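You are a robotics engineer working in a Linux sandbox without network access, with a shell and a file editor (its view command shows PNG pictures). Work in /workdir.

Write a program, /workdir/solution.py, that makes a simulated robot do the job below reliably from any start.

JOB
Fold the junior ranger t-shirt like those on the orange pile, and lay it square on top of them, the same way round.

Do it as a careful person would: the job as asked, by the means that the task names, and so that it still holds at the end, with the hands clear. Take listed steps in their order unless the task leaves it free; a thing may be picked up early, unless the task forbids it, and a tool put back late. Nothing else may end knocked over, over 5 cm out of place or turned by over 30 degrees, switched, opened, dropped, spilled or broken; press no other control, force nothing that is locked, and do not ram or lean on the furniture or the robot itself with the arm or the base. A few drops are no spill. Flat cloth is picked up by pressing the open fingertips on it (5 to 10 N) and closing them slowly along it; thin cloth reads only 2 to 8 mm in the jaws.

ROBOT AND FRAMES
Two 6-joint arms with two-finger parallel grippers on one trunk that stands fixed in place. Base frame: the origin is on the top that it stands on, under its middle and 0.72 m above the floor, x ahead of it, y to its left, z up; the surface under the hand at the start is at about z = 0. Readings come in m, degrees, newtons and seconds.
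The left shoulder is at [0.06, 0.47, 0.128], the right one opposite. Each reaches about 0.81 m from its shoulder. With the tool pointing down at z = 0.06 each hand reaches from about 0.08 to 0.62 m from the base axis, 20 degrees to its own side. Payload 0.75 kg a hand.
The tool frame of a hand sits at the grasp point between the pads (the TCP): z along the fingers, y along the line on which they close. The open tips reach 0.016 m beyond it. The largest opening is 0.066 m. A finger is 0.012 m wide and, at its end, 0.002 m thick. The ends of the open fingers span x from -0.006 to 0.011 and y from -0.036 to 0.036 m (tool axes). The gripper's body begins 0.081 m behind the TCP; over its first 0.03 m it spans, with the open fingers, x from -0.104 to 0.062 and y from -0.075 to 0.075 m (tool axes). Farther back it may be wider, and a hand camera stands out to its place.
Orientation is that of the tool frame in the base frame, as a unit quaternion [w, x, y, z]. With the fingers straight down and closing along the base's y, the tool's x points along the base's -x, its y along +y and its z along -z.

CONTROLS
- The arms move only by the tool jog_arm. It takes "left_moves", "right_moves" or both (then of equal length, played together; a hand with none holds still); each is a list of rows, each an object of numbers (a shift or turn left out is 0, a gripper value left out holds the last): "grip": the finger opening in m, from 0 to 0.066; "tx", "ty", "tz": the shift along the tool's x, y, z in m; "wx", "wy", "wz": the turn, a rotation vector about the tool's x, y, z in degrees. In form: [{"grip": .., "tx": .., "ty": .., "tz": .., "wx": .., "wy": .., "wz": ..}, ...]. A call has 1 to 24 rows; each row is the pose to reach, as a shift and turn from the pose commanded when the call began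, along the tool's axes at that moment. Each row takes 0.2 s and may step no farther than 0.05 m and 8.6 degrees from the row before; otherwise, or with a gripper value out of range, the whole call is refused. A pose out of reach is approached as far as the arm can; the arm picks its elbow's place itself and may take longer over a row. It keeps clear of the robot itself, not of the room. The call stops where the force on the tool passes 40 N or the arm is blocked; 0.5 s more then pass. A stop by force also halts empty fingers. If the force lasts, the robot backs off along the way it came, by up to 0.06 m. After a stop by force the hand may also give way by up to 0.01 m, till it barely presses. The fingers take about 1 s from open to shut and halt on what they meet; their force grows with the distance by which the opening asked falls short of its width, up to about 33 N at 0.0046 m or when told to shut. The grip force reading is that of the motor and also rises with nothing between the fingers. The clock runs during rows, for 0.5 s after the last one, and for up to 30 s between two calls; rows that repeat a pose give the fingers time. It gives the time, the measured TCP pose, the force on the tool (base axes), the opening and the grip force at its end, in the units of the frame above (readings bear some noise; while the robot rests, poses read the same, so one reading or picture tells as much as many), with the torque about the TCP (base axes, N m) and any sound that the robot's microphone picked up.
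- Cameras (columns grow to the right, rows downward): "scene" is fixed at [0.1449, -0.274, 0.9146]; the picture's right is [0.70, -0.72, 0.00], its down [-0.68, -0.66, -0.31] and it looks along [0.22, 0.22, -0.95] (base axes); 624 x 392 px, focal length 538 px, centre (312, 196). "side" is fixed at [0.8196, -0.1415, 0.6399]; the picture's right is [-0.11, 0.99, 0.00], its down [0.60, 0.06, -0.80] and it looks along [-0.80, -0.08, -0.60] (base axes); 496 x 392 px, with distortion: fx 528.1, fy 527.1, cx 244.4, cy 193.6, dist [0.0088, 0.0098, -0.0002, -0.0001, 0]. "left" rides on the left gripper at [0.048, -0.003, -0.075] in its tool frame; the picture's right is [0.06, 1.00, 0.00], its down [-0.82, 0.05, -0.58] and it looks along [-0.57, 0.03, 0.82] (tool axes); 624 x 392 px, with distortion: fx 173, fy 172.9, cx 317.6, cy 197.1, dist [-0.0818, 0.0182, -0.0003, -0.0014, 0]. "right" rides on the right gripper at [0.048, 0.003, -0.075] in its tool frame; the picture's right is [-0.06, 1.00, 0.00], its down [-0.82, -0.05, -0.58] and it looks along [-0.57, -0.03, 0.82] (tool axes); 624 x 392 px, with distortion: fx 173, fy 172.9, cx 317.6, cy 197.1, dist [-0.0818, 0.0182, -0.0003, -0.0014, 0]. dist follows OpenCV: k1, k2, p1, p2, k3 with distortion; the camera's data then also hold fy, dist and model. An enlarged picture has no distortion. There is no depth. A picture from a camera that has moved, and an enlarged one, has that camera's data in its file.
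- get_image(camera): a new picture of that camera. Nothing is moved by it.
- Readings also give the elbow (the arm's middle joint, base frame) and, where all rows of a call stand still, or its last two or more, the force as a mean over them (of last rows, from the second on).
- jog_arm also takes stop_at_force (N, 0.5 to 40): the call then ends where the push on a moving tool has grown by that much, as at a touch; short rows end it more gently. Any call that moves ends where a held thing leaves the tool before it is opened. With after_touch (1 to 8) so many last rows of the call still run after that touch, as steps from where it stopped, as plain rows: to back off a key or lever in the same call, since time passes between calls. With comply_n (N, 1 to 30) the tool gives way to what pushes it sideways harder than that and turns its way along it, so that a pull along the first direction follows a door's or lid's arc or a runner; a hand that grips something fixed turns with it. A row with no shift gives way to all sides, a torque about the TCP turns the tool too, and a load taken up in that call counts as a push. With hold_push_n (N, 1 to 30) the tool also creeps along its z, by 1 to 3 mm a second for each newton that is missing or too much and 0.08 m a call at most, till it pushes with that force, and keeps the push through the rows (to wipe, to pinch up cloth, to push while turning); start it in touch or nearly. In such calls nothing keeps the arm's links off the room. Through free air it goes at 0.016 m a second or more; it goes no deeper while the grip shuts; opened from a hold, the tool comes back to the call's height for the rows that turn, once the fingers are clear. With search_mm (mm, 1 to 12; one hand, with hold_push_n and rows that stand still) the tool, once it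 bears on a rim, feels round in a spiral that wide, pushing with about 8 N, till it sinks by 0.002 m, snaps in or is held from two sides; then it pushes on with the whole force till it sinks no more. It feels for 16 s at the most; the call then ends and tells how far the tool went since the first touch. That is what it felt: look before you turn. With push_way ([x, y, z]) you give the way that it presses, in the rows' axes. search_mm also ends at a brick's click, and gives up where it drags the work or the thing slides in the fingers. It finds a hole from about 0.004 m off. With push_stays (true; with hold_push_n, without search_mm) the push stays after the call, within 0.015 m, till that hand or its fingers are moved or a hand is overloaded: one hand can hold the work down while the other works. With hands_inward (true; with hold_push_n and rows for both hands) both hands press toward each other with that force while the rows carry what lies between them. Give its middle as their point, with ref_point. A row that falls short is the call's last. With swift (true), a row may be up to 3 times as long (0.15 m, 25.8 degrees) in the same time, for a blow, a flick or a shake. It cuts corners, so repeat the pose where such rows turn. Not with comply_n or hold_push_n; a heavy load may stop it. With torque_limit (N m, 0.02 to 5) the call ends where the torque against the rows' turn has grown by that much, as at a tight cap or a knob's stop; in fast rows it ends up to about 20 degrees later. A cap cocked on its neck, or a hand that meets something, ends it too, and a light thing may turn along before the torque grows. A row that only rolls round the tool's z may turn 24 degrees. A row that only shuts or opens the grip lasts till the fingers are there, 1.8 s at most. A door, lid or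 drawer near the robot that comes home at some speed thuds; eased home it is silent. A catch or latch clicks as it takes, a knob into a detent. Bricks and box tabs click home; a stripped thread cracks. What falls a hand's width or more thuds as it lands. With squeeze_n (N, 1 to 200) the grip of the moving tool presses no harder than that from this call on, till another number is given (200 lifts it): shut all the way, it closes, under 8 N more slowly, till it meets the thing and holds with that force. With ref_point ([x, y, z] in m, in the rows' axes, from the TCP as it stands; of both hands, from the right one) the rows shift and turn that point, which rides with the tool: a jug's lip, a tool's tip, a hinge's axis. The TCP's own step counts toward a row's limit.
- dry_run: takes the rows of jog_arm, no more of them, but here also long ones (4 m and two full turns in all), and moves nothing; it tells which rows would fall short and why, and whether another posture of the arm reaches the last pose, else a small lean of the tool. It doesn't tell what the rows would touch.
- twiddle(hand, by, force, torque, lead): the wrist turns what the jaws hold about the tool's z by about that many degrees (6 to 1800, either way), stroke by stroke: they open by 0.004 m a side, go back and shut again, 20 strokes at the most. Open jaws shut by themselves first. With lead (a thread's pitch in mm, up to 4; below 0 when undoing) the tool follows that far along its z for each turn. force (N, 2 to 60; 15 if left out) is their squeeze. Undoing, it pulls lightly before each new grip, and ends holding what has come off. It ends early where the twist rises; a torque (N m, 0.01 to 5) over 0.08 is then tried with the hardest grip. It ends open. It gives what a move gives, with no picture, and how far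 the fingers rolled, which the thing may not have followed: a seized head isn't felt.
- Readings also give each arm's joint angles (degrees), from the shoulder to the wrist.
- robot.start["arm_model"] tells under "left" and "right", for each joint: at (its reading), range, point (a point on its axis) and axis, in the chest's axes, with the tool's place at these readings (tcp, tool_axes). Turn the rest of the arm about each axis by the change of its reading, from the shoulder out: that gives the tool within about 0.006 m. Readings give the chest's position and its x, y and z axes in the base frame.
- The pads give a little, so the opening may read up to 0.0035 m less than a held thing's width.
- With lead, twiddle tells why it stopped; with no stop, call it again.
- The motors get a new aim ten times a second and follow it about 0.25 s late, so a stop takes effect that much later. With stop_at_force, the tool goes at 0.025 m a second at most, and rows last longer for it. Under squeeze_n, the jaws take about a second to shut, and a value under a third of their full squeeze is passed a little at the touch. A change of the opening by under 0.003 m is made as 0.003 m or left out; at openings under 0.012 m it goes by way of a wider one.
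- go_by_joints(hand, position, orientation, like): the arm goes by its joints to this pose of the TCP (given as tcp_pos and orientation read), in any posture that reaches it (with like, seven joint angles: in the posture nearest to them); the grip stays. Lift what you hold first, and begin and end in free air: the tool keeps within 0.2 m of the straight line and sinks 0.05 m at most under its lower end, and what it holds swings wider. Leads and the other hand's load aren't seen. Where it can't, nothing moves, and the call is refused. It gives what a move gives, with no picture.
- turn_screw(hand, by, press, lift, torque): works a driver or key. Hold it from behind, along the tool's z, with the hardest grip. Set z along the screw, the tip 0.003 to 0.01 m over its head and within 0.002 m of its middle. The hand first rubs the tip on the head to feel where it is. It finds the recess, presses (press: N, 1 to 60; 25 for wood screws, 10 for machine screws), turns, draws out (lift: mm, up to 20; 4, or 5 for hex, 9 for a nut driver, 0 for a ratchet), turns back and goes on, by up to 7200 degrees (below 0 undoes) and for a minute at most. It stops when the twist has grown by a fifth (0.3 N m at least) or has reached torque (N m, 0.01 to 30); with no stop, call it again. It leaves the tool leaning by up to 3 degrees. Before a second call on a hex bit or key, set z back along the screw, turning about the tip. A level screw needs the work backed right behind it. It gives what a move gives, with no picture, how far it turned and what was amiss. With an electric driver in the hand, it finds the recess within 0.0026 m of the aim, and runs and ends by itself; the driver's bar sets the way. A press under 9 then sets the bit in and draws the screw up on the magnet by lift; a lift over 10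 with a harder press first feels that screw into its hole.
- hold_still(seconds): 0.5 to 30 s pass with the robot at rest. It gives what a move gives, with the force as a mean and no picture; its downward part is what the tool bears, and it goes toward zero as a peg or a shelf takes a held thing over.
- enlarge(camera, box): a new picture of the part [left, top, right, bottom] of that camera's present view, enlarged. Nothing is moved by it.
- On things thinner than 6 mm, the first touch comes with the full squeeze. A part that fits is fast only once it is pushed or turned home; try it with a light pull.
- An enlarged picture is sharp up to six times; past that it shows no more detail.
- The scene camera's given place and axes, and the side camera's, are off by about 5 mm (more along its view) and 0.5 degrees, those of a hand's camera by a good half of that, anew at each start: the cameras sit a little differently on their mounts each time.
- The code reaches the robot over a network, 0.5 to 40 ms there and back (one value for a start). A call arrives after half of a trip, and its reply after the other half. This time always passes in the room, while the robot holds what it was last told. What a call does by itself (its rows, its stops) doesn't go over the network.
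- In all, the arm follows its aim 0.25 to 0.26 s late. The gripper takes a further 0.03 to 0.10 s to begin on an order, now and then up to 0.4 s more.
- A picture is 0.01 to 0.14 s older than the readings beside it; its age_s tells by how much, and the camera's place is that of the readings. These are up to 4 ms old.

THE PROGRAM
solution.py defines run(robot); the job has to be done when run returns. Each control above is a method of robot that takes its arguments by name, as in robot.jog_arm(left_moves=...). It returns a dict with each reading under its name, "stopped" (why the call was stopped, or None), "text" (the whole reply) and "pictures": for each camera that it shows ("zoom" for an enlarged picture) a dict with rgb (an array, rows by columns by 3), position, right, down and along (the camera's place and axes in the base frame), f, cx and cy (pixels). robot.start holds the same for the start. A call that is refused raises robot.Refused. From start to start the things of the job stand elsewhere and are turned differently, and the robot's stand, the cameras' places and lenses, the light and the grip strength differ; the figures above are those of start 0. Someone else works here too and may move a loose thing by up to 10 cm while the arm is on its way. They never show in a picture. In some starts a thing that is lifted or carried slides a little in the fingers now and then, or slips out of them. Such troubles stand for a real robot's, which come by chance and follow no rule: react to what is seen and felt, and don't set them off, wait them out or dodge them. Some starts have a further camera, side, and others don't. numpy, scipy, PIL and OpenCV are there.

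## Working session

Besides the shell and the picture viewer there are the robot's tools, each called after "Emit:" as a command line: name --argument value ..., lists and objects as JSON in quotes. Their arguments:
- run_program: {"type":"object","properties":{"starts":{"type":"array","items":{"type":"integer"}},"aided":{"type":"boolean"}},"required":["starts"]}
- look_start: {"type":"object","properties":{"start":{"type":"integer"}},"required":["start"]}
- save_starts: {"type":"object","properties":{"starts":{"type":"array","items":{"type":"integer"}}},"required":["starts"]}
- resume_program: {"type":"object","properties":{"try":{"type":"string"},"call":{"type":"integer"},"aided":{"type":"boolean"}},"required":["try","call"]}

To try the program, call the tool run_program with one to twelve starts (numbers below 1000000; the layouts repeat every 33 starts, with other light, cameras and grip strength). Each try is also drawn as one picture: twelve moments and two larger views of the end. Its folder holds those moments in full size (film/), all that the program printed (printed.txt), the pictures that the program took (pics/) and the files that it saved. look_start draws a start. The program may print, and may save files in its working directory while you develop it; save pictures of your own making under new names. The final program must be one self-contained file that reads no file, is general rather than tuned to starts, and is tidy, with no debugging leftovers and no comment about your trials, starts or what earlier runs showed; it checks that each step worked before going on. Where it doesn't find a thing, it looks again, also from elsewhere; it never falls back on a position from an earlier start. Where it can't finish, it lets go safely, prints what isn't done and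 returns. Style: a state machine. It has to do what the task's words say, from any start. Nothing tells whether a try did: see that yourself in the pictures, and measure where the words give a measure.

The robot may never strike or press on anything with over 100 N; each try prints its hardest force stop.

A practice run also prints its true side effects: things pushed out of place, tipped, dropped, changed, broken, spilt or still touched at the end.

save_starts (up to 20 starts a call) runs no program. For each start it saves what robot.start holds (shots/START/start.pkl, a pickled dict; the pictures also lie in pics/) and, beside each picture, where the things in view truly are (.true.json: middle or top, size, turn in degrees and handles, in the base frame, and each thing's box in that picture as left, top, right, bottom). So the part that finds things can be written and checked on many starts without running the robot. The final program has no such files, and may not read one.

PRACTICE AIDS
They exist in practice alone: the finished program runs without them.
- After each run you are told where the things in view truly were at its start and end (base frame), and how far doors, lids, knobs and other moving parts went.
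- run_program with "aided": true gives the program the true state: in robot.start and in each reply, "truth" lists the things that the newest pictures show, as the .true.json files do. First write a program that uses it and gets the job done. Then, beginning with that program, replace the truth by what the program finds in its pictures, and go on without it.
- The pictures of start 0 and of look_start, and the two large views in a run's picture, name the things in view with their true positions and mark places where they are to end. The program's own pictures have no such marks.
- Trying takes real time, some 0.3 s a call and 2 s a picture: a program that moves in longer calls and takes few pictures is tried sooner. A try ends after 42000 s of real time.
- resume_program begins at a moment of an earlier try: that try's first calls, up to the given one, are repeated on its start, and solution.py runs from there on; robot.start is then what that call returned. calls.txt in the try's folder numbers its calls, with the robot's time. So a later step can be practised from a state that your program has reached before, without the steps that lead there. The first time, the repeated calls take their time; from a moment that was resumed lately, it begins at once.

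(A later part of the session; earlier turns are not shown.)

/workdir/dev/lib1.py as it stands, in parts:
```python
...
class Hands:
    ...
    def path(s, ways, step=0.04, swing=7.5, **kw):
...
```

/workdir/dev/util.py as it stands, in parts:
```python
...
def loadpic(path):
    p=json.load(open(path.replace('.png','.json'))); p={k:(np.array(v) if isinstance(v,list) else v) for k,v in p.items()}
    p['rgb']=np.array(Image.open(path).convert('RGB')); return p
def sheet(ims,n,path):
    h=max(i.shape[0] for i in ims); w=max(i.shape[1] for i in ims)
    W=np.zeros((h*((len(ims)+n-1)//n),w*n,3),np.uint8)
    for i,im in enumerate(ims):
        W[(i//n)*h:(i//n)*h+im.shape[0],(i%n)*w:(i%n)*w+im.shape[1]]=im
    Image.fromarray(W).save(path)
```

View /tmp/a.png

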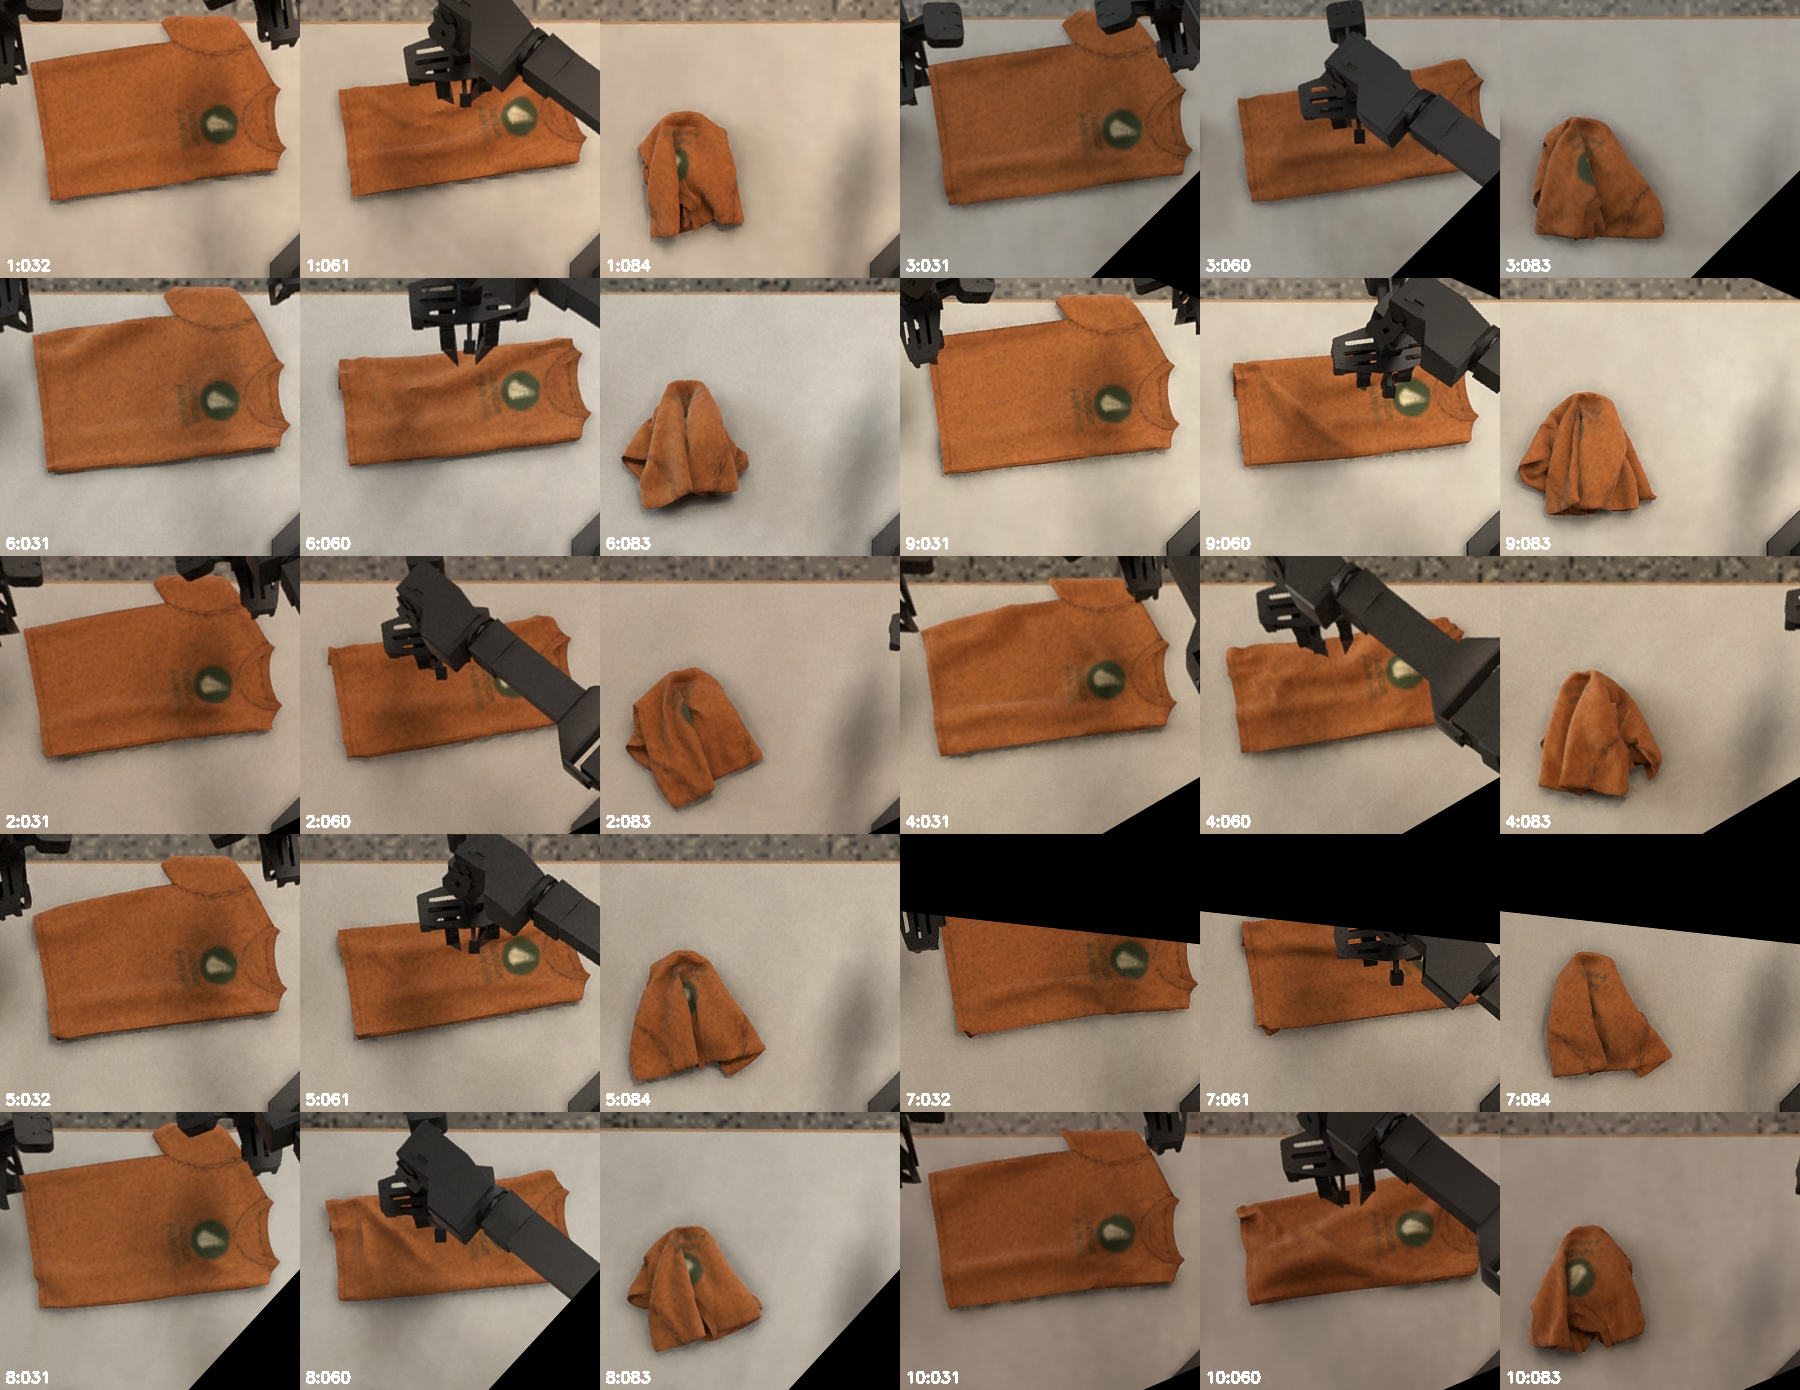

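```bash
cd /workdir; cut -c1-190 runs/007_start6/log.txt | grep -v hover; python3 - <<'E'
import sys,glob; sys.path.insert(0,'dev')
from util import *
ims=[]
for s in (3,4):
    fs=sorted(glob.glob(f'runs/007_start{s}/pics/*_side.png'))
    for i in (1,2,3,4):
        im=loadpic(fs[i])['rgb'].copy(); cv2.putText(im,str(s)+fs[i][-12:],(5,380),0,0.6,(255,255,255),2); ims.append(im)
sheet(ims,4,'/tmp/b.png')
E
```

```text
(0.04, 7, 0.025, 55, 0.066)
cal [-1.193  0.014  0.171  0.236  2.707 -3.535] [ 0.172 -0.224 -0.371  1.143 -0.281  0.112] [186, 200, 249, 232] 0.44515124398972955
shirt [ 0.49  -0.046] 12.494988993206029 0.1653881484113795
[  26s 12] pressed  | l [0.446 0.037 0.019] e[ 1 -4 -9] r[-0.7 -0.4 -0.2] F[1 0 7] w40.0 | r [ 0.081 -0.037  0.019] e[ 2  2 -9] r[ 0.6 -0.7 -0.6] F[ 2  3 18] w40.5
[  78s 14] shut  | l [0.448 0.037 0.018] e[  2  -4 -10] r[-0.9 -0.6  0. ] F[-5  6 11] w2.9 | r [ 0.081 -0.038  0.019] e[ 2  2 -9] r[ 0.5 -0.6 -0.6] F[-1 -4 10] w3.6
[  97s 15] raised  | l [0.444 0.041 0.04 ] e[  0   0 -33] r[ 0.4  0.8 -0.1] F[-5  5 -4] w2.9 | r [ 0.083 -0.042  0.044] e[ -3  -4 -29] r[-1.6 -0.3  0.1] F[-1  1 -6] w3.8
[ 200s 21] turned  | l [0.46  0.032 0.392] e[ 0  2 12] r[-0.2 -0.  -0.4] F[0 3 1] w2.9 | r [ 0.549 -0.334  0.391] e[-2  1 11] r[ 0.5  0.8 -0.3] F[-10  -2  -8] w3.6
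[ 263s 24] half  | l [0.351 0.017 0.102] e[ 1 -3 12] r[-0.6 -0.2  0.2] F[ 1 -3  3] w2.8 | r [ 0.402 -0.35   0.101] e[ 0  2 11] r[ 0.3  0.7 -0.7] F[ 8  4 -1] w3.6
[ 288s 26] low  | l [0.291 0.019 0.048] e[ 1 -1  3] r[-0.7 -0.4  0.1] F[ 1 -1  4] w2.8 | r [ 0.344 -0.353  0.049] e[ 2 -1  4] r[ 0.9 -0.1 -0.5] F[2 2 2] w3.6
[ 321s 28] down  | l [0.225 0.02  0.021] e[ 5  0 -1] r[-0.  -1.4  0.2] F[ 2 -9  0] w2.9 | r [ 0.274 -0.353  0.026] e[1 0 4] r[ 0.7 -0.5 -0.2] F[ 6  3 -4] w3.6
[ 369s 31] off  | l [0.196 0.032 0.109] e[  1   5 -13] r[ 0.9 -0.5 -0.1] F[ 1 -2 -7] w24.9 | r [ 0.254 -0.357  0.127] e[-2 -3 -1] r[-0.2  0.5  0. ] F[ 2  0 -6] w24.6
f1 (array([ 0.224, -0.01 ,  0.   ]), array([ 0.252, -0.335,  0.   ])) hem (array([0.441, 0.068, 0.   ]), array([0.262, 0.045, 0.   ]))
[ 394s 36] pressed  | l [0.414 0.031 0.019] e[ 1 -1 -9] r[-1.  -0.4  0.1] F[ 2 -4 10] w40.0 | r [ 0.447 -0.339  0.021] e[ 2  3 -7] r[ 0.5 -0.6  0.3] F[-1  0 15] w39.9
[ 512s 43] shut  | l [0.412 0.029 0.018] e[ -1  -3 -10] r[-1.1 -0.6 -0.3] F[ 2 -6 11] w4.1 | r [ 0.447 -0.339  0.021] e[ 2  3 -7] r[ 0.4 -0.6 -0. ] F[-1  0 10] w3.9
[ 529s 44] raised  | l [0.408 0.036 0.035] e[ -5   4 -38] r[ 1.   1.1 -0.1] F[ 2 -3 -6] w3.9 | r [ 0.441 -0.341  0.05 ] e[ -4   1 -23] r[-0.1  1.4  0.4] F[ 0  0 -6] w3.8
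[ 573s 46] open  | l [0.252 0.021 0.183] e[1 3 8] r[ 0.9 -0.  -0.1] F[  9 -16   2] w3.9 | r [ 0.287 -0.352  0.184] e[3 0 9] r[ 0.1 -0.1 -0.1] F[8 4 0] w3.8
[ 608s 48] half  | l [0.348 0.031 0.108] e[-3  5 18] r[-0.  -0.3  0. ] F[-14  13  -2] w3.9 | r [ 0.38  -0.343  0.102] e[-4  1 12] r[ 0.3  0.5 -0. ] F[-8 -2  1] w3.8
[ 654s 51] down  | l [0.418 0.031 0.019] e[-3 -2 -6] r[-0.1  1.4  0.4] F[ 7 -7  2] w4.2 | r [ 0.457 -0.336  0.023] e[ 3  2 -2] r[ 0.3  0.4 -0.2] F[7 1 1] w3.8
UNREACH left [0.438 0.044 0.106] 0.027339021832948483 [ 39.  65.  14.  31. 111. -33.]
UNREACH left [0.438 0.044 0.129] 0.10349924668455678 [ 39.  68.  14.  34. 119. -28.]
[ 707s 54] off  | l [0.439 0.047 0.105] e[  1   2 -24] r[-0.  -0.1  0.2] F[-6  5  1] w25.2 | r [ 0.478 -0.336  0.116] e[  5   0 -14] r[0.  1.7 0.4] F[ 1  0 -6] w24.8
f1 (array([0.233, 0.011, 0.   ]), array([ 0.276, -0.337,  0.   ])) f2 (array([ 0.457, -0.321,  0.   ]), array([0.419, 0.027, 0.   ])) hem (array([0.389, 0.056, 0.   ]), array([0.25, 0.04, 0.
width 0.18740975545307323 0.1822903797463642
[ 734s 63] pressed  | l [0.249 0.299 0.174] e[ -1  -1 -26] r[-1.   0.5  0. ] F[ 6 -6  1] w25.2 | r [ 0.353 -0.164  0.023] e[  5   1 -13] r[ 0.4 -0.3 -0.3] F[1 1 6] w65.8
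[ 762s 65] shut  | l [0.248 0.299 0.174] e[ -2  -1 -26] r[-1.   0.5  0. ] F[ 5 -4  0] w25.2 | r [ 0.355 -0.165  0.022] e[  8   0 -14] r[ 0.5 -0.8 -0.6] F[ 0 -1 10] w3.1
[ 774s 66] raised  | l [0.248 0.299 0.173] e[ -2  -1 -27] r[-1.   0.5  0. ] F[ 5 -5  0] w25.2 | r [ 0.35  -0.169  0.049] e[  2  -4 -32] r[-0.9  0.9 -0.3] F[ 1  0 -6] w3.1
[ 799s 68] hang  | l [0.248 0.3   0.173] e[ -2   0 -27] r[-1.   0.5  0. ] F[ 4 -4  0] w25.2 | r [ 0.349 -0.168  0.268] e[ 2 -3  8] r[-0.2  0.3 -0. ] F[-8 -8 -6] w3.1
[ 872s 76] down  | l [0.248 0.3   0.173] e[ -2   0 -27] r[-1.   0.4  0. ] F[ 2 -4  0] w25.2 | r [ 0.369 -0.036  0.029] e[-1  4 -1] r[0.  0.5 0.2] F[5 5 2] w2.9
UNREACH right [ 0.389 -0.043  0.088] 0.041686597208087 [ 44.  68.  14.  27. 121. 146.]
UNREACH right [ 0.389 -0.043  0.111] 0.09452927159014343 [ 44.  70.  14.  29. 126. 150.]
UNREACH right [ 0.389 -0.043  0.135] 0.11698648714139401 [ 44.  70.  14.  32. 126. 155.]
[ 891s 78] off  | l [0.248 0.301 0.173] e[ -2   1 -27] r[-0.9  0.4  0. ] F[ 3 -4 -1] w25.2 | r [ 0.389 -0.041  0.069] e[ -1   2 -66] r[-0.2 -0.1  0. ] F[-5 -4  1] w30.0
(array([ 0.384, -0.106,  0.   ]), array([0.377, 0.034, 0.   ])) (array([0.346, 0.045, 0.   ]), array([0.192, 0.101, 0.   ])) (array([ 0.189, -0.121,  0.   ]), array([ 0.349, -0.126,  0.   ])
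[ 923s 87] pressed  | l [ 0.364 -0.048  0.021] e[  1  -5 -19] r[-1.4 -0.3  0.2] F[-9 15 10] w60.3 | r [ 0.348 -0.448  0.134] e[ -2   2 -66] r[ 0.4  0.6 -0.2] F[6 1 0] w30.0
[1019s 94] shut  | l [ 0.361 -0.054  0.021] e[ -2 -10 -19] r[-2.2 -0.5 -0.2] F[-6  7 12] w4.3 | r [ 0.347 -0.448  0.134] e[ -3   2 -66] r[ 0.4  0.6 -0.2] F[ 5  0 -1] w30.0
[1034s 94] raised  | l [ 0.362 -0.038  0.031] e[ -2  -1 -54] r[ 0.7  1.2 -0. ] F[ 1 -4 -6] w4.1 | r [ 0.347 -0.448  0.134] e[ -3   2 -66] r[ 0.4  0.6 -0.2] F[ 3  0 -1] w30.0
[1077s 98] hang  | l [ 0.219 -0.009  0.314] e[3 6 4] r[ 0.9  0.5 -0.1] F[ 2 -6 -3] w3.9 | r [ 0.347 -0.448  0.135] e[ -3   2 -65] r[ 0.4  0.5 -0.2] F[4 0 0] w30.0
[1259s 106] down  | l [0.455 0.303 0.068] e[ 0 -4  0] r[-1.3  0.7 -0. ] F[-12   4   0] w4.1 | r [ 0.347 -0.448  0.135] e[ -3   2 -65] r[ 0.4  0.5 -0.2] F[4 0 1] w30.0
UNREACH left [0.48  0.303 0.099] 0.0065059537119098124 [ 19.  53.  38.   7. 126. -79.]
UNREACH left [0.48  0.303 0.122] 0.03317920957239087 [ 19.  54.  32.   7. 126. -78.]
UNREACH left [0.48  0.303 0.145] 0.09360006182433316 [ 19.  60.  14.   9. 126. -75.]
UNREACH left [0.48  0.303 0.169] 0.11588195459113353 [ 19.  63.  14.  10. 126. -74.]
[1286s 108] off stopped in row 4 (left hand): the force on the tool passed its limit at 40 N (the readings are from after the stop); the commanded pose is now the measured one | l [0.492 0.2
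```

View /tmp/b.png

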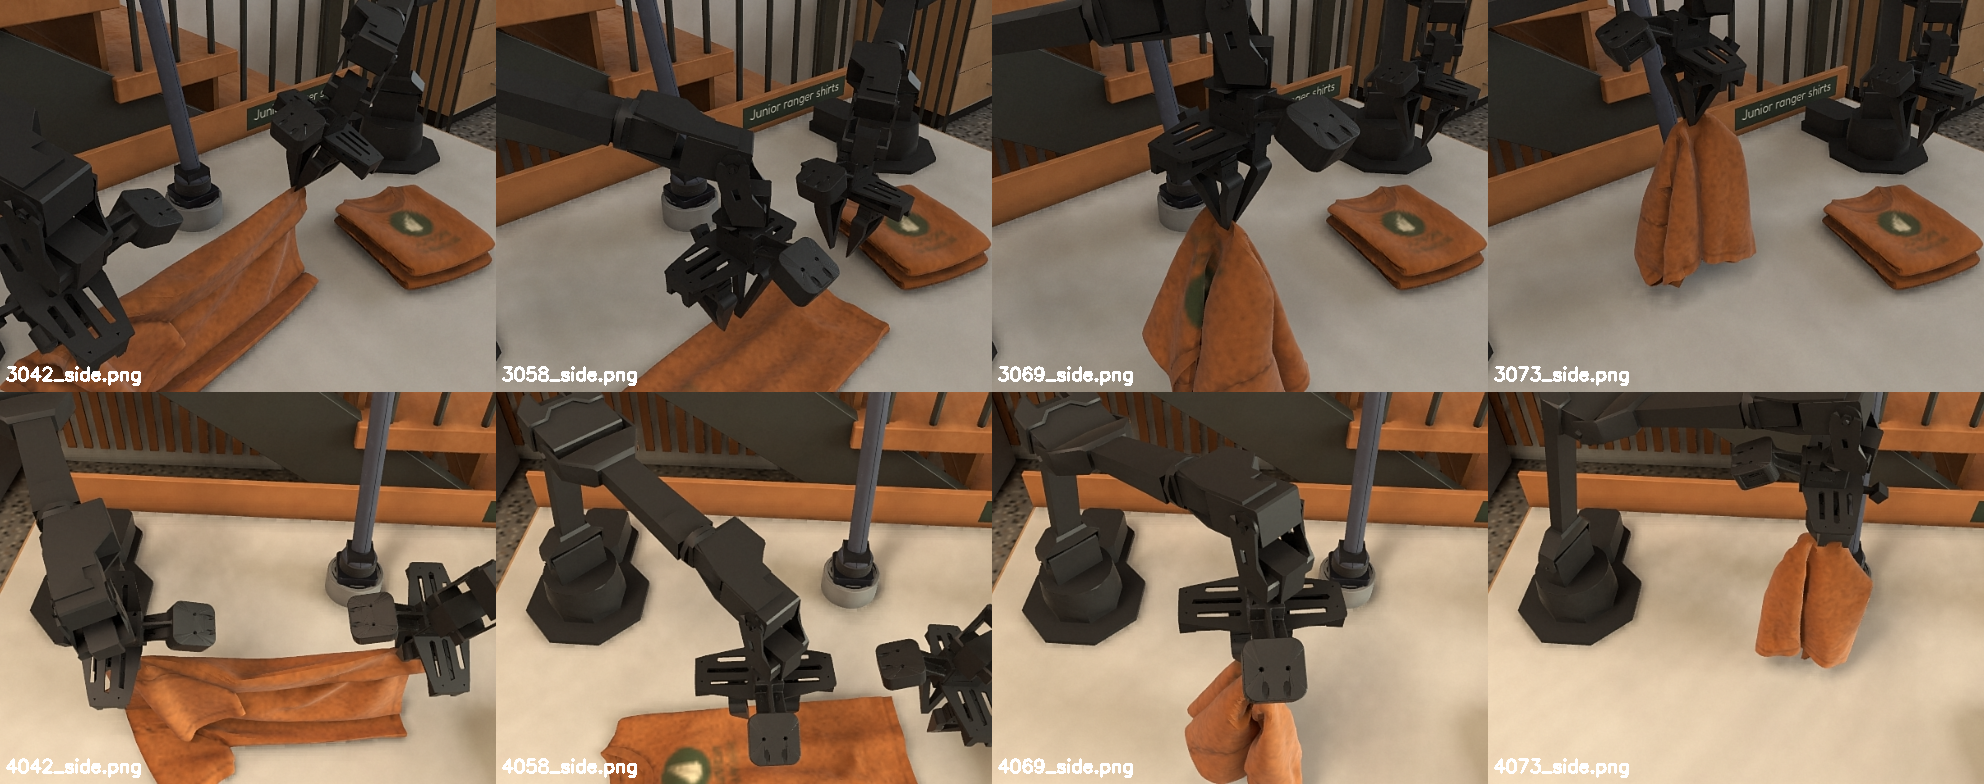

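```bash
cd /workdir; ls; ls dev runs | head -100; cat dev/mk.sh; wc -l dev/*.py
```

```text
__pycache__
dev
pics
runs
shots
solution.py
start0
dev:
e1.py
e2.py
e3.py
e4.py
ex.py
field.npy
ids.py
kin0.py
lib0.py
lib1.py
mk.sh
outline.npy
show.py
stage.py
t1.py
t2.py
t3.py
t4.py
util.py
vis0.py

runs:
002_start1
004_start3
005_start12
005_start2
005_start3
005_start9
006_start0
006_start1
006_start12
006_start2
006_start3
006_start4
006_start6
006_start9
007_start0
007_start1
007_start10
007_start12
007_start2
007_start3
007_start4
007_start5
007_start6
007_start7
007_start8
007_start9
#!/bin/bash
cd /workdir; cat "$@" > solution.py; python3 -m py_compile solution.py && date
   17 dev/e1.py
   11 dev/e2.py
   23 dev/e3.py
   68 dev/e4.py
   56 dev/ex.py
    5 dev/ids.py
   23 dev/kin0.py
   60 dev/lib0.py
  184 dev/lib1.py
   14 dev/show.py
   11 dev/stage.py
   23 dev/t1.py
   19 dev/t2.py
   19 dev/t3.py
   10 dev/t4.py
   36 dev/util.py
   67 dev/vis0.py
  646 total
```

```bash
cd /workdir; cat dev/lib1.py
```

```text
import time, pickle
import cv2
import numpy as np
from scipy import ndimage as ndi
from scipy.optimize import least_squares
from scipy.spatial import cKDTree
from scipy.spatial.transform import Rotation as Rot
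np.set_printoptions(suppress=True, precision=3, linewidth=170)
HANDS = ('left', 'right')
DOWN = np.diag([-1.0, 1.0, -1.0])
UP = np.array([0.0, 0.0, 1.0])
def turn(v): return Rot.from_rotvec(v).as_matrix()
def way(deg): return np.array([np.cos(np.radians(deg)), np.sin(np.radians(deg)), 0.0])
def heading(v): return np.degrees(np.arctan2(v[1], v[0]))
def pose(yaw, pitch=0.0, roll=0.0):
    """Fingers down, camera behind the heading yaw; tips swung forward by pitch, then to the left by roll."""
    return Rot.from_euler('yxz', [-pitch, roll, yaw], degrees=True).as_matrix() @ DOWN
def qmat(q): return Rot.from_quat([q[1], q[2], q[3], q[0]]).as_matrix()

class Arm:
    def __init__(s, start, h):
        m = start['arm_model'][h]; s.h = h
        s.k = k = [i for i, a in enumerate(m['axis']) if np.linalg.norm(a) > 0.5]
        c = np.array(start['chest position'])
        s.at = np.array(m['at'])[k]; s.rng = np.array(m['range'])[k]
        s.pt = np.array(m['point'])[k] + c; s.ax = np.array(m['axis'])[k]; s.ax /= np.linalg.norm(s.ax, axis=1)[:, None]
        s.tcp = np.array(m['tcp']) + c; s.R0 = Rot.from_matrix(np.array(m['tool_axes']).T).as_matrix()
        s.rng[2, 0] = max(s.rng[2, 0], 14)
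        s.links = [np.linalg.norm(b - a) for a, b in ((s.pt[1], s.pt[2]), (s.pt[2], s.pt[4]), (s.pt[4], s.tcp))]
        s.off = np.zeros(6); s.mount = np.zeros(6)
        s.read(start); s.cp, s.cR = s.rp.copy(), s.rR.copy(); s.p, s.R = s.cp.copy(), s.cR.copy()
    def read(s, r):
        s.rp = np.array(r[s.h + '_tcp_pos'], float); s.rR = qmat(r[s.h + '_orientation'])
        s.q = np.array(r[s.h + '_joint angles'], float)[s.k]; s.width = r[s.h + '_width']; s.force = np.array(r[s.h + '_force'])
    def fk(s, q):
        R = np.eye(3); t = np.zeros(3); A = []; P = []
        for a, p, Ri in zip(s.ax, s.pt, turn(s.ax * np.radians(q - s.at)[:, None])):
            A.append(R @ a); P.append(R @ p + t); t = t + R @ (p - Ri @ p); R = R @ Ri
        x = R @ s.tcp + t; A = np.array(A)
        return x, R @ s.R0, np.r_[np.cross(A, x - np.array(P)).T, A.T]
    def ik(s, p, R, q):
        for _ in range(40):
            x, Q, J = s.fk(q); e = np.r_[p - x, Rot.from_matrix(R @ Q.T).as_rotvec()]
            if np.abs(e).max() < 3e-4: break
            d = np.degrees(J.T @ np.linalg.solve(J @ J.T + 1e-4 * np.eye(6), e)); d *= min(1, 15 / max(np.abs(d).max(), 1e-9))
            q = np.clip(q + d, s.rng[:, 0], s.rng[:, 1])
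        return q, J, np.linalg.norm(e[:3]) + 0.1 * np.linalg.norm(e[3:])
    def strain(s, p, z):
        l1, l2, l3 = s.links; wrist = p - l3 * z; w = wrist - s.pt[1]; d = np.linalg.norm(w, axis=-1)
        flat = np.hypot(w[..., 0], w[..., 1]); c = np.clip(d, 0.1, l1 + l2)
        rise = np.arctan2(w[..., 2], flat) - np.arccos(np.clip((l2 * l2 + c * c - l1 * l1) / (2 * l2 * c), -1, 1))
        bend = np.degrees(np.arccos(np.clip(np.cos(rise) * (w[..., 0] * z[..., 0] + w[..., 1] * z[..., 1]) / flat + np.sin(rise) * z[..., 2], -1, 1)))
        over = lambda v: np.maximum(v, 0)
        return over(d - (l1 + l2 - 0.018)) + over(0.17 - flat) + 0.003 * (over(bend - 116) + over(20 - bend)) + over(0.11 - np.hypot(wrist[..., 0], wrist[..., 1]))
    def aim(s, p, yaw, pitch=0.0, roll=0.0, level=False):
        P, Q = np.meshgrid(pitch + np.arange(-50, 51, 1.0), [roll] if level else roll + np.arange(-80, 81, 1.0))
        a, b = np.radians(P), np.radians(Q)
        z = np.sin(a)[..., None] * way(yaw) + (np.cos(a) * np.sin(b))[..., None] * way(yaw + 90) - (np.cos(a) * np.cos(b))[..., None] * UP
        i = np.argmin(1e6 * s.strain(np.asarray(p, float), z) + 3 * (P - pitch) ** 2 + (Q - roll) ** 2)
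        return pose(yaw, P.flat[i], Q.flat[i])
    def true(s):
        e = s.fk(s.q)[2] @ s.off
        return s.rp + e[:3], turn(e[3:]) @ s.rR
    def resync(s):
        s.cp = s.rp.copy(); s.p = s.true()[0]

class Hands:
    def __init__(s, robot):
        s.r = robot; s.last = robot.start; s.t0 = time.time(); s.arm = {h: Arm(robot.start, h) for h in HANDS}
    def log(s, tag=''):
        o = f'[{time.time()-s.t0:4.0f}s {s.last["clock"]:.0f}] {tag} {s.last.get("stopped") or ""}'
        for h, a in s.arm.items():
            p, R = a.true(); e = Rot.from_matrix(R @ a.R.T).as_rotvec(degrees=True)
            o += f' | {h[0]} {p} e{np.round((p-a.p)*1000).astype(int)} r{np.round(e,1)} F{np.round(a.force).astype(int)} w{a.width*1000:.1f}'
        open('log.txt', 'a').write(o + '\n')
    def note(s, *x): open('log.txt', 'a').write(' '.join(map(str, x)) + '\n')
    def play(s, tracks, **kw):
        n = len(next(iter(tracks.values())))
        for i in range(0, n, 24):
            moves = {}; ends = {}
            for h, t in tracks.items():
                a = s.arm[h]; q = a.q; rows = []
                for p, R, g in t[i:i + 24]:
                    q, J, miss = a.ik(p, R, q); e = J @ a.off
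                    if miss > 0.004: s.note('UNREACH', h, p, miss, np.round(q))
                    cp, cR = p - e[:3], turn(-e[3:]) @ R
                    row = dict(zip(('tx', 'ty', 'tz', 'wx', 'wy', 'wz'), map(float, (*(a.cR.T @ (cp - a.cp)), *Rot.from_matrix(a.cR.T @ cR).as_rotvec(degrees=True)))))
                    if g is not None: row['grip'] = float(g)
                    rows.append(row)
                moves[h + '_moves'] = rows; ends[h] = (np.array(p, float), R, cp, cR)
            s.last = s.r.jog_arm(**moves, **kw)
            for h, a in s.arm.items():
                a.read(s.last)
                if h in ends: a.p, a.R, a.cp, a.cR = ends[h]
            if s.last['stopped']:
                print('STOPPED', s.last['stopped'])
                for h in ends:
                    a = s.arm[h]; a.cp, a.cR = a.rp.copy(), a.rR.copy(); a.p, a.R = a.true()
                break
        return s.last
    def path(s, ways, step=0.04, swing=7.5, **kw):
        tr = {h: [] for h in ways}; cur = {}
        for h in ways:
            a = s.arm[h]; e = a.fk(a.q)[2] @ a.off; cur[h] = (a.cp + e[:3], turn(e[3:]) @ a.cR)
        for k in range(len(next(iter(ways.values())))):
            n = 1; seg = {}
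            for h in ways:
                p, R, g = ways[h][k]; p = cur[h][0] if p is None else np.array(p, float); R = cur[h][1] if R is None else R
                w = Rot.from_matrix(cur[h][1].T @ R).as_rotvec()
                n = max(n, int(np.ceil(np.linalg.norm(p - cur[h][0]) / step)), int(np.ceil(np.degrees(np.linalg.norm(w)) / swing)))
                seg[h] = (p, R, g, w)
            for h in ways:
                p, R, g, w = seg[h]
                tr[h] += [(cur[h][0] + (p - cur[h][0]) * i / n, cur[h][1] @ turn(w * i / n), g) for i in range(1, n + 1)]
                cur[h] = (p, R)
        return s.play(tr, **kw)
    def go(s, left=None, right=None, **kw):
        return s.path({h: [w] for h, w in (('left', left), ('right', right)) if w is not None}, **kw)
    def pic(s, c):
        p = dict(s.r.get_image(camera=c)['pictures'][c]); p['cam'] = c
        if c in HANDS:
            a = s.arm[c]; p['J'] = a.fk(a.q)[2]; p['tcp'] = a.rp.copy()
        return p

def axes(p): return np.stack([p['right'], p['down'], p['along']], 1).astype(float)
def rays(p, uv):
    K = np.array([[p['f'], 0, p['cx'] - 0.5], [0, p.get('fy', p['f']), p['cy'] - 0.5], [0, 0, 1]])
    n = cv2.undistortPointsIter(np.asarray(uv, np.float64).reshape(-1, 1, 2), K, np.asarray(p.get('dist', np.zeros(5)), float), None, None, (3, 30, 1e-6)).reshape(-1, 2)
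    return np.c_[n, np.ones(len(n))]
def hit(place, dirs, z):
    pos, A = place; d = dirs @ A.T
    return (pos + d * ((z - pos[2]) / np.minimum(d[:, 2], -1e-3))[:, None])[:, :2]
def redness(rgb):
    f = cv2.GaussianBlur(rgb.astype(np.float32), (0, 0), 0.7)
    return (f[..., 0] - f[..., 2]) / (f[..., 0] + f[..., 2] + 30)
def cloth_mask(rgb):
    r = redness(rgb); lit = r[rgb.max(2) > 50]
    t, _ = cv2.threshold(np.clip(lit * 255, 0, 255).astype(np.uint8), 0, 255, cv2.THRESH_OTSU)
    return r > np.clip(t / 255, 0.24, 0.42)
def edge_pixels(rgb):
    m = cv2.morphologyEx(cloth_mask(rgb).astype(np.uint8), cv2.MORPH_OPEN, np.ones((5, 5), np.uint8))
    v = cv2.GaussianBlur(rgb, (0, 0), 0.7).astype(float)
    table = (m == 0) & (v[..., 2] > max(1.6 * np.median(v[..., 2][m > 0]), 60))
    dark = cv2.morphologyEx(((m == 0) & ~table).astype(np.uint8), cv2.MORPH_OPEN, np.ones((3, 3), np.uint8))
    bad = cv2.dilate(dark, np.ones((7, 7), np.uint8)) > 0
    bad[:2] = bad[-2:] = True; bad[:, :2] = bad[:, -2:] = True
    cs, _ = cv2.findContours(m, cv2.RETR_EXTERNAL, cv2.CHAIN_APPROX_NONE)
    pts = np.concatenate([c[:, 0] for c in cs if len(c) > 30] or [np.zeros((0, 2), int)])
    pts = pts[~bad[pts[:, 1], pts[:, 0]]]
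    g = cv2.GaussianBlur(m.astype(np.float32), (0, 0), 2.5)
    n = -np.stack([cv2.Sobel(g, -1, 1, 0), cv2.Sobel(g, -1, 0, 1)], -1)[pts[:, 1], pts[:, 0]]
    n /= np.linalg.norm(n, axis=1, keepdims=True) + 1e-9
    return pts + 0.5 * n, n
def placed(p, x):
    """x: 6 scene, then per hand 6 joints and 6 mount."""
    pos, A = np.asarray(p['position'], float), axes(p)
    if p['cam'] == 'scene': return pos + x[:3], turn(x[3:6]) @ A
    v = x[6 + 12 * HANDS.index(p['cam']):][:12]; e = p['J'] @ v[:6]; R = turn(e[3:])
    return p['tcp'] + e[:3] + R @ (pos + A @ v[6:9] - p['tcp']), R @ A @ turn(v[9:])
PRIOR = np.r_[[0.005] * 3, [0.008] * 3, np.tile(np.r_[np.radians([1, 1, 1, 3, 2.5, 4]), [0.0015] * 3, [0.003] * 3], 2)]
def outline(p, every=1):
    uv, n = edge_pixels(p['rgb']); uv, n = uv[::every], n[::every]
    return rays(p, uv), rays(p, uv + n), rays(p, uv + n[:, ::-1] * [1, -1])
def laid(place, o, z):
    P, N, T = (hit(place, r, z) for r in o); t = T - P
    n = t[:, ::-1] * [1, -1] / np.linalg.norm(t, axis=1, keepdims=True); g = np.sum((N - P) * n, 1)
    return P, n * np.sign(g)[:, None], np.abs(g)
def calibrate(scene, views, keep, x=None, z=0.002):
    x = np.zeros(30) if x is None else x.copy()
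    so = outline(scene); k = keep(laid(placed(scene, x), so, z)[0]); so = [r[k] for r in so]
    vo = [outline(v, 3) for v in views]
    for gate in (0.04, 0.03, 0.02, 0.012, 0.007, 0.004, 0.003):
        S, Sn, _ = laid(placed(scene, x), so, z); tree = cKDTree(np.c_[S, Sn * gate * 1.5]); pairs = []
        for v, o in zip(views, vo):
            P, n, g = laid(placed(v, x), o, z); d, j = tree.query(np.c_[P, n * gate * 1.5]); k = (d < gate + 1.5 * g) & (g < 0.006)
            pairs.append((v, o[0][k], so[0][j[k]], Sn[j[k]], np.hypot(g[k], 0.0012)))
        def res(x):
            sp = placed(scene, x)
            return np.concatenate([np.sum((hit(placed(v, x), a, z) - hit(sp, b, z)) * n, 1) / w for v, a, b, n, w in pairs])
        for _ in range(2):
            r = res(x); J = np.stack([(res(x + 0.01 * PRIOR * e) - r) / 0.01 for e in np.eye(30)], 1)
            w = 0.15 / (1 + (r / (gate / 0.004)) ** 2)
            x = x - PRIOR * np.linalg.solve(J.T @ (J * w[:, None]) + np.eye(30), J.T @ (w * r) + x / PRIOR)
    return x, [len(p[1]) for p in pairs], np.sqrt(np.mean(res(x) ** 2))
```

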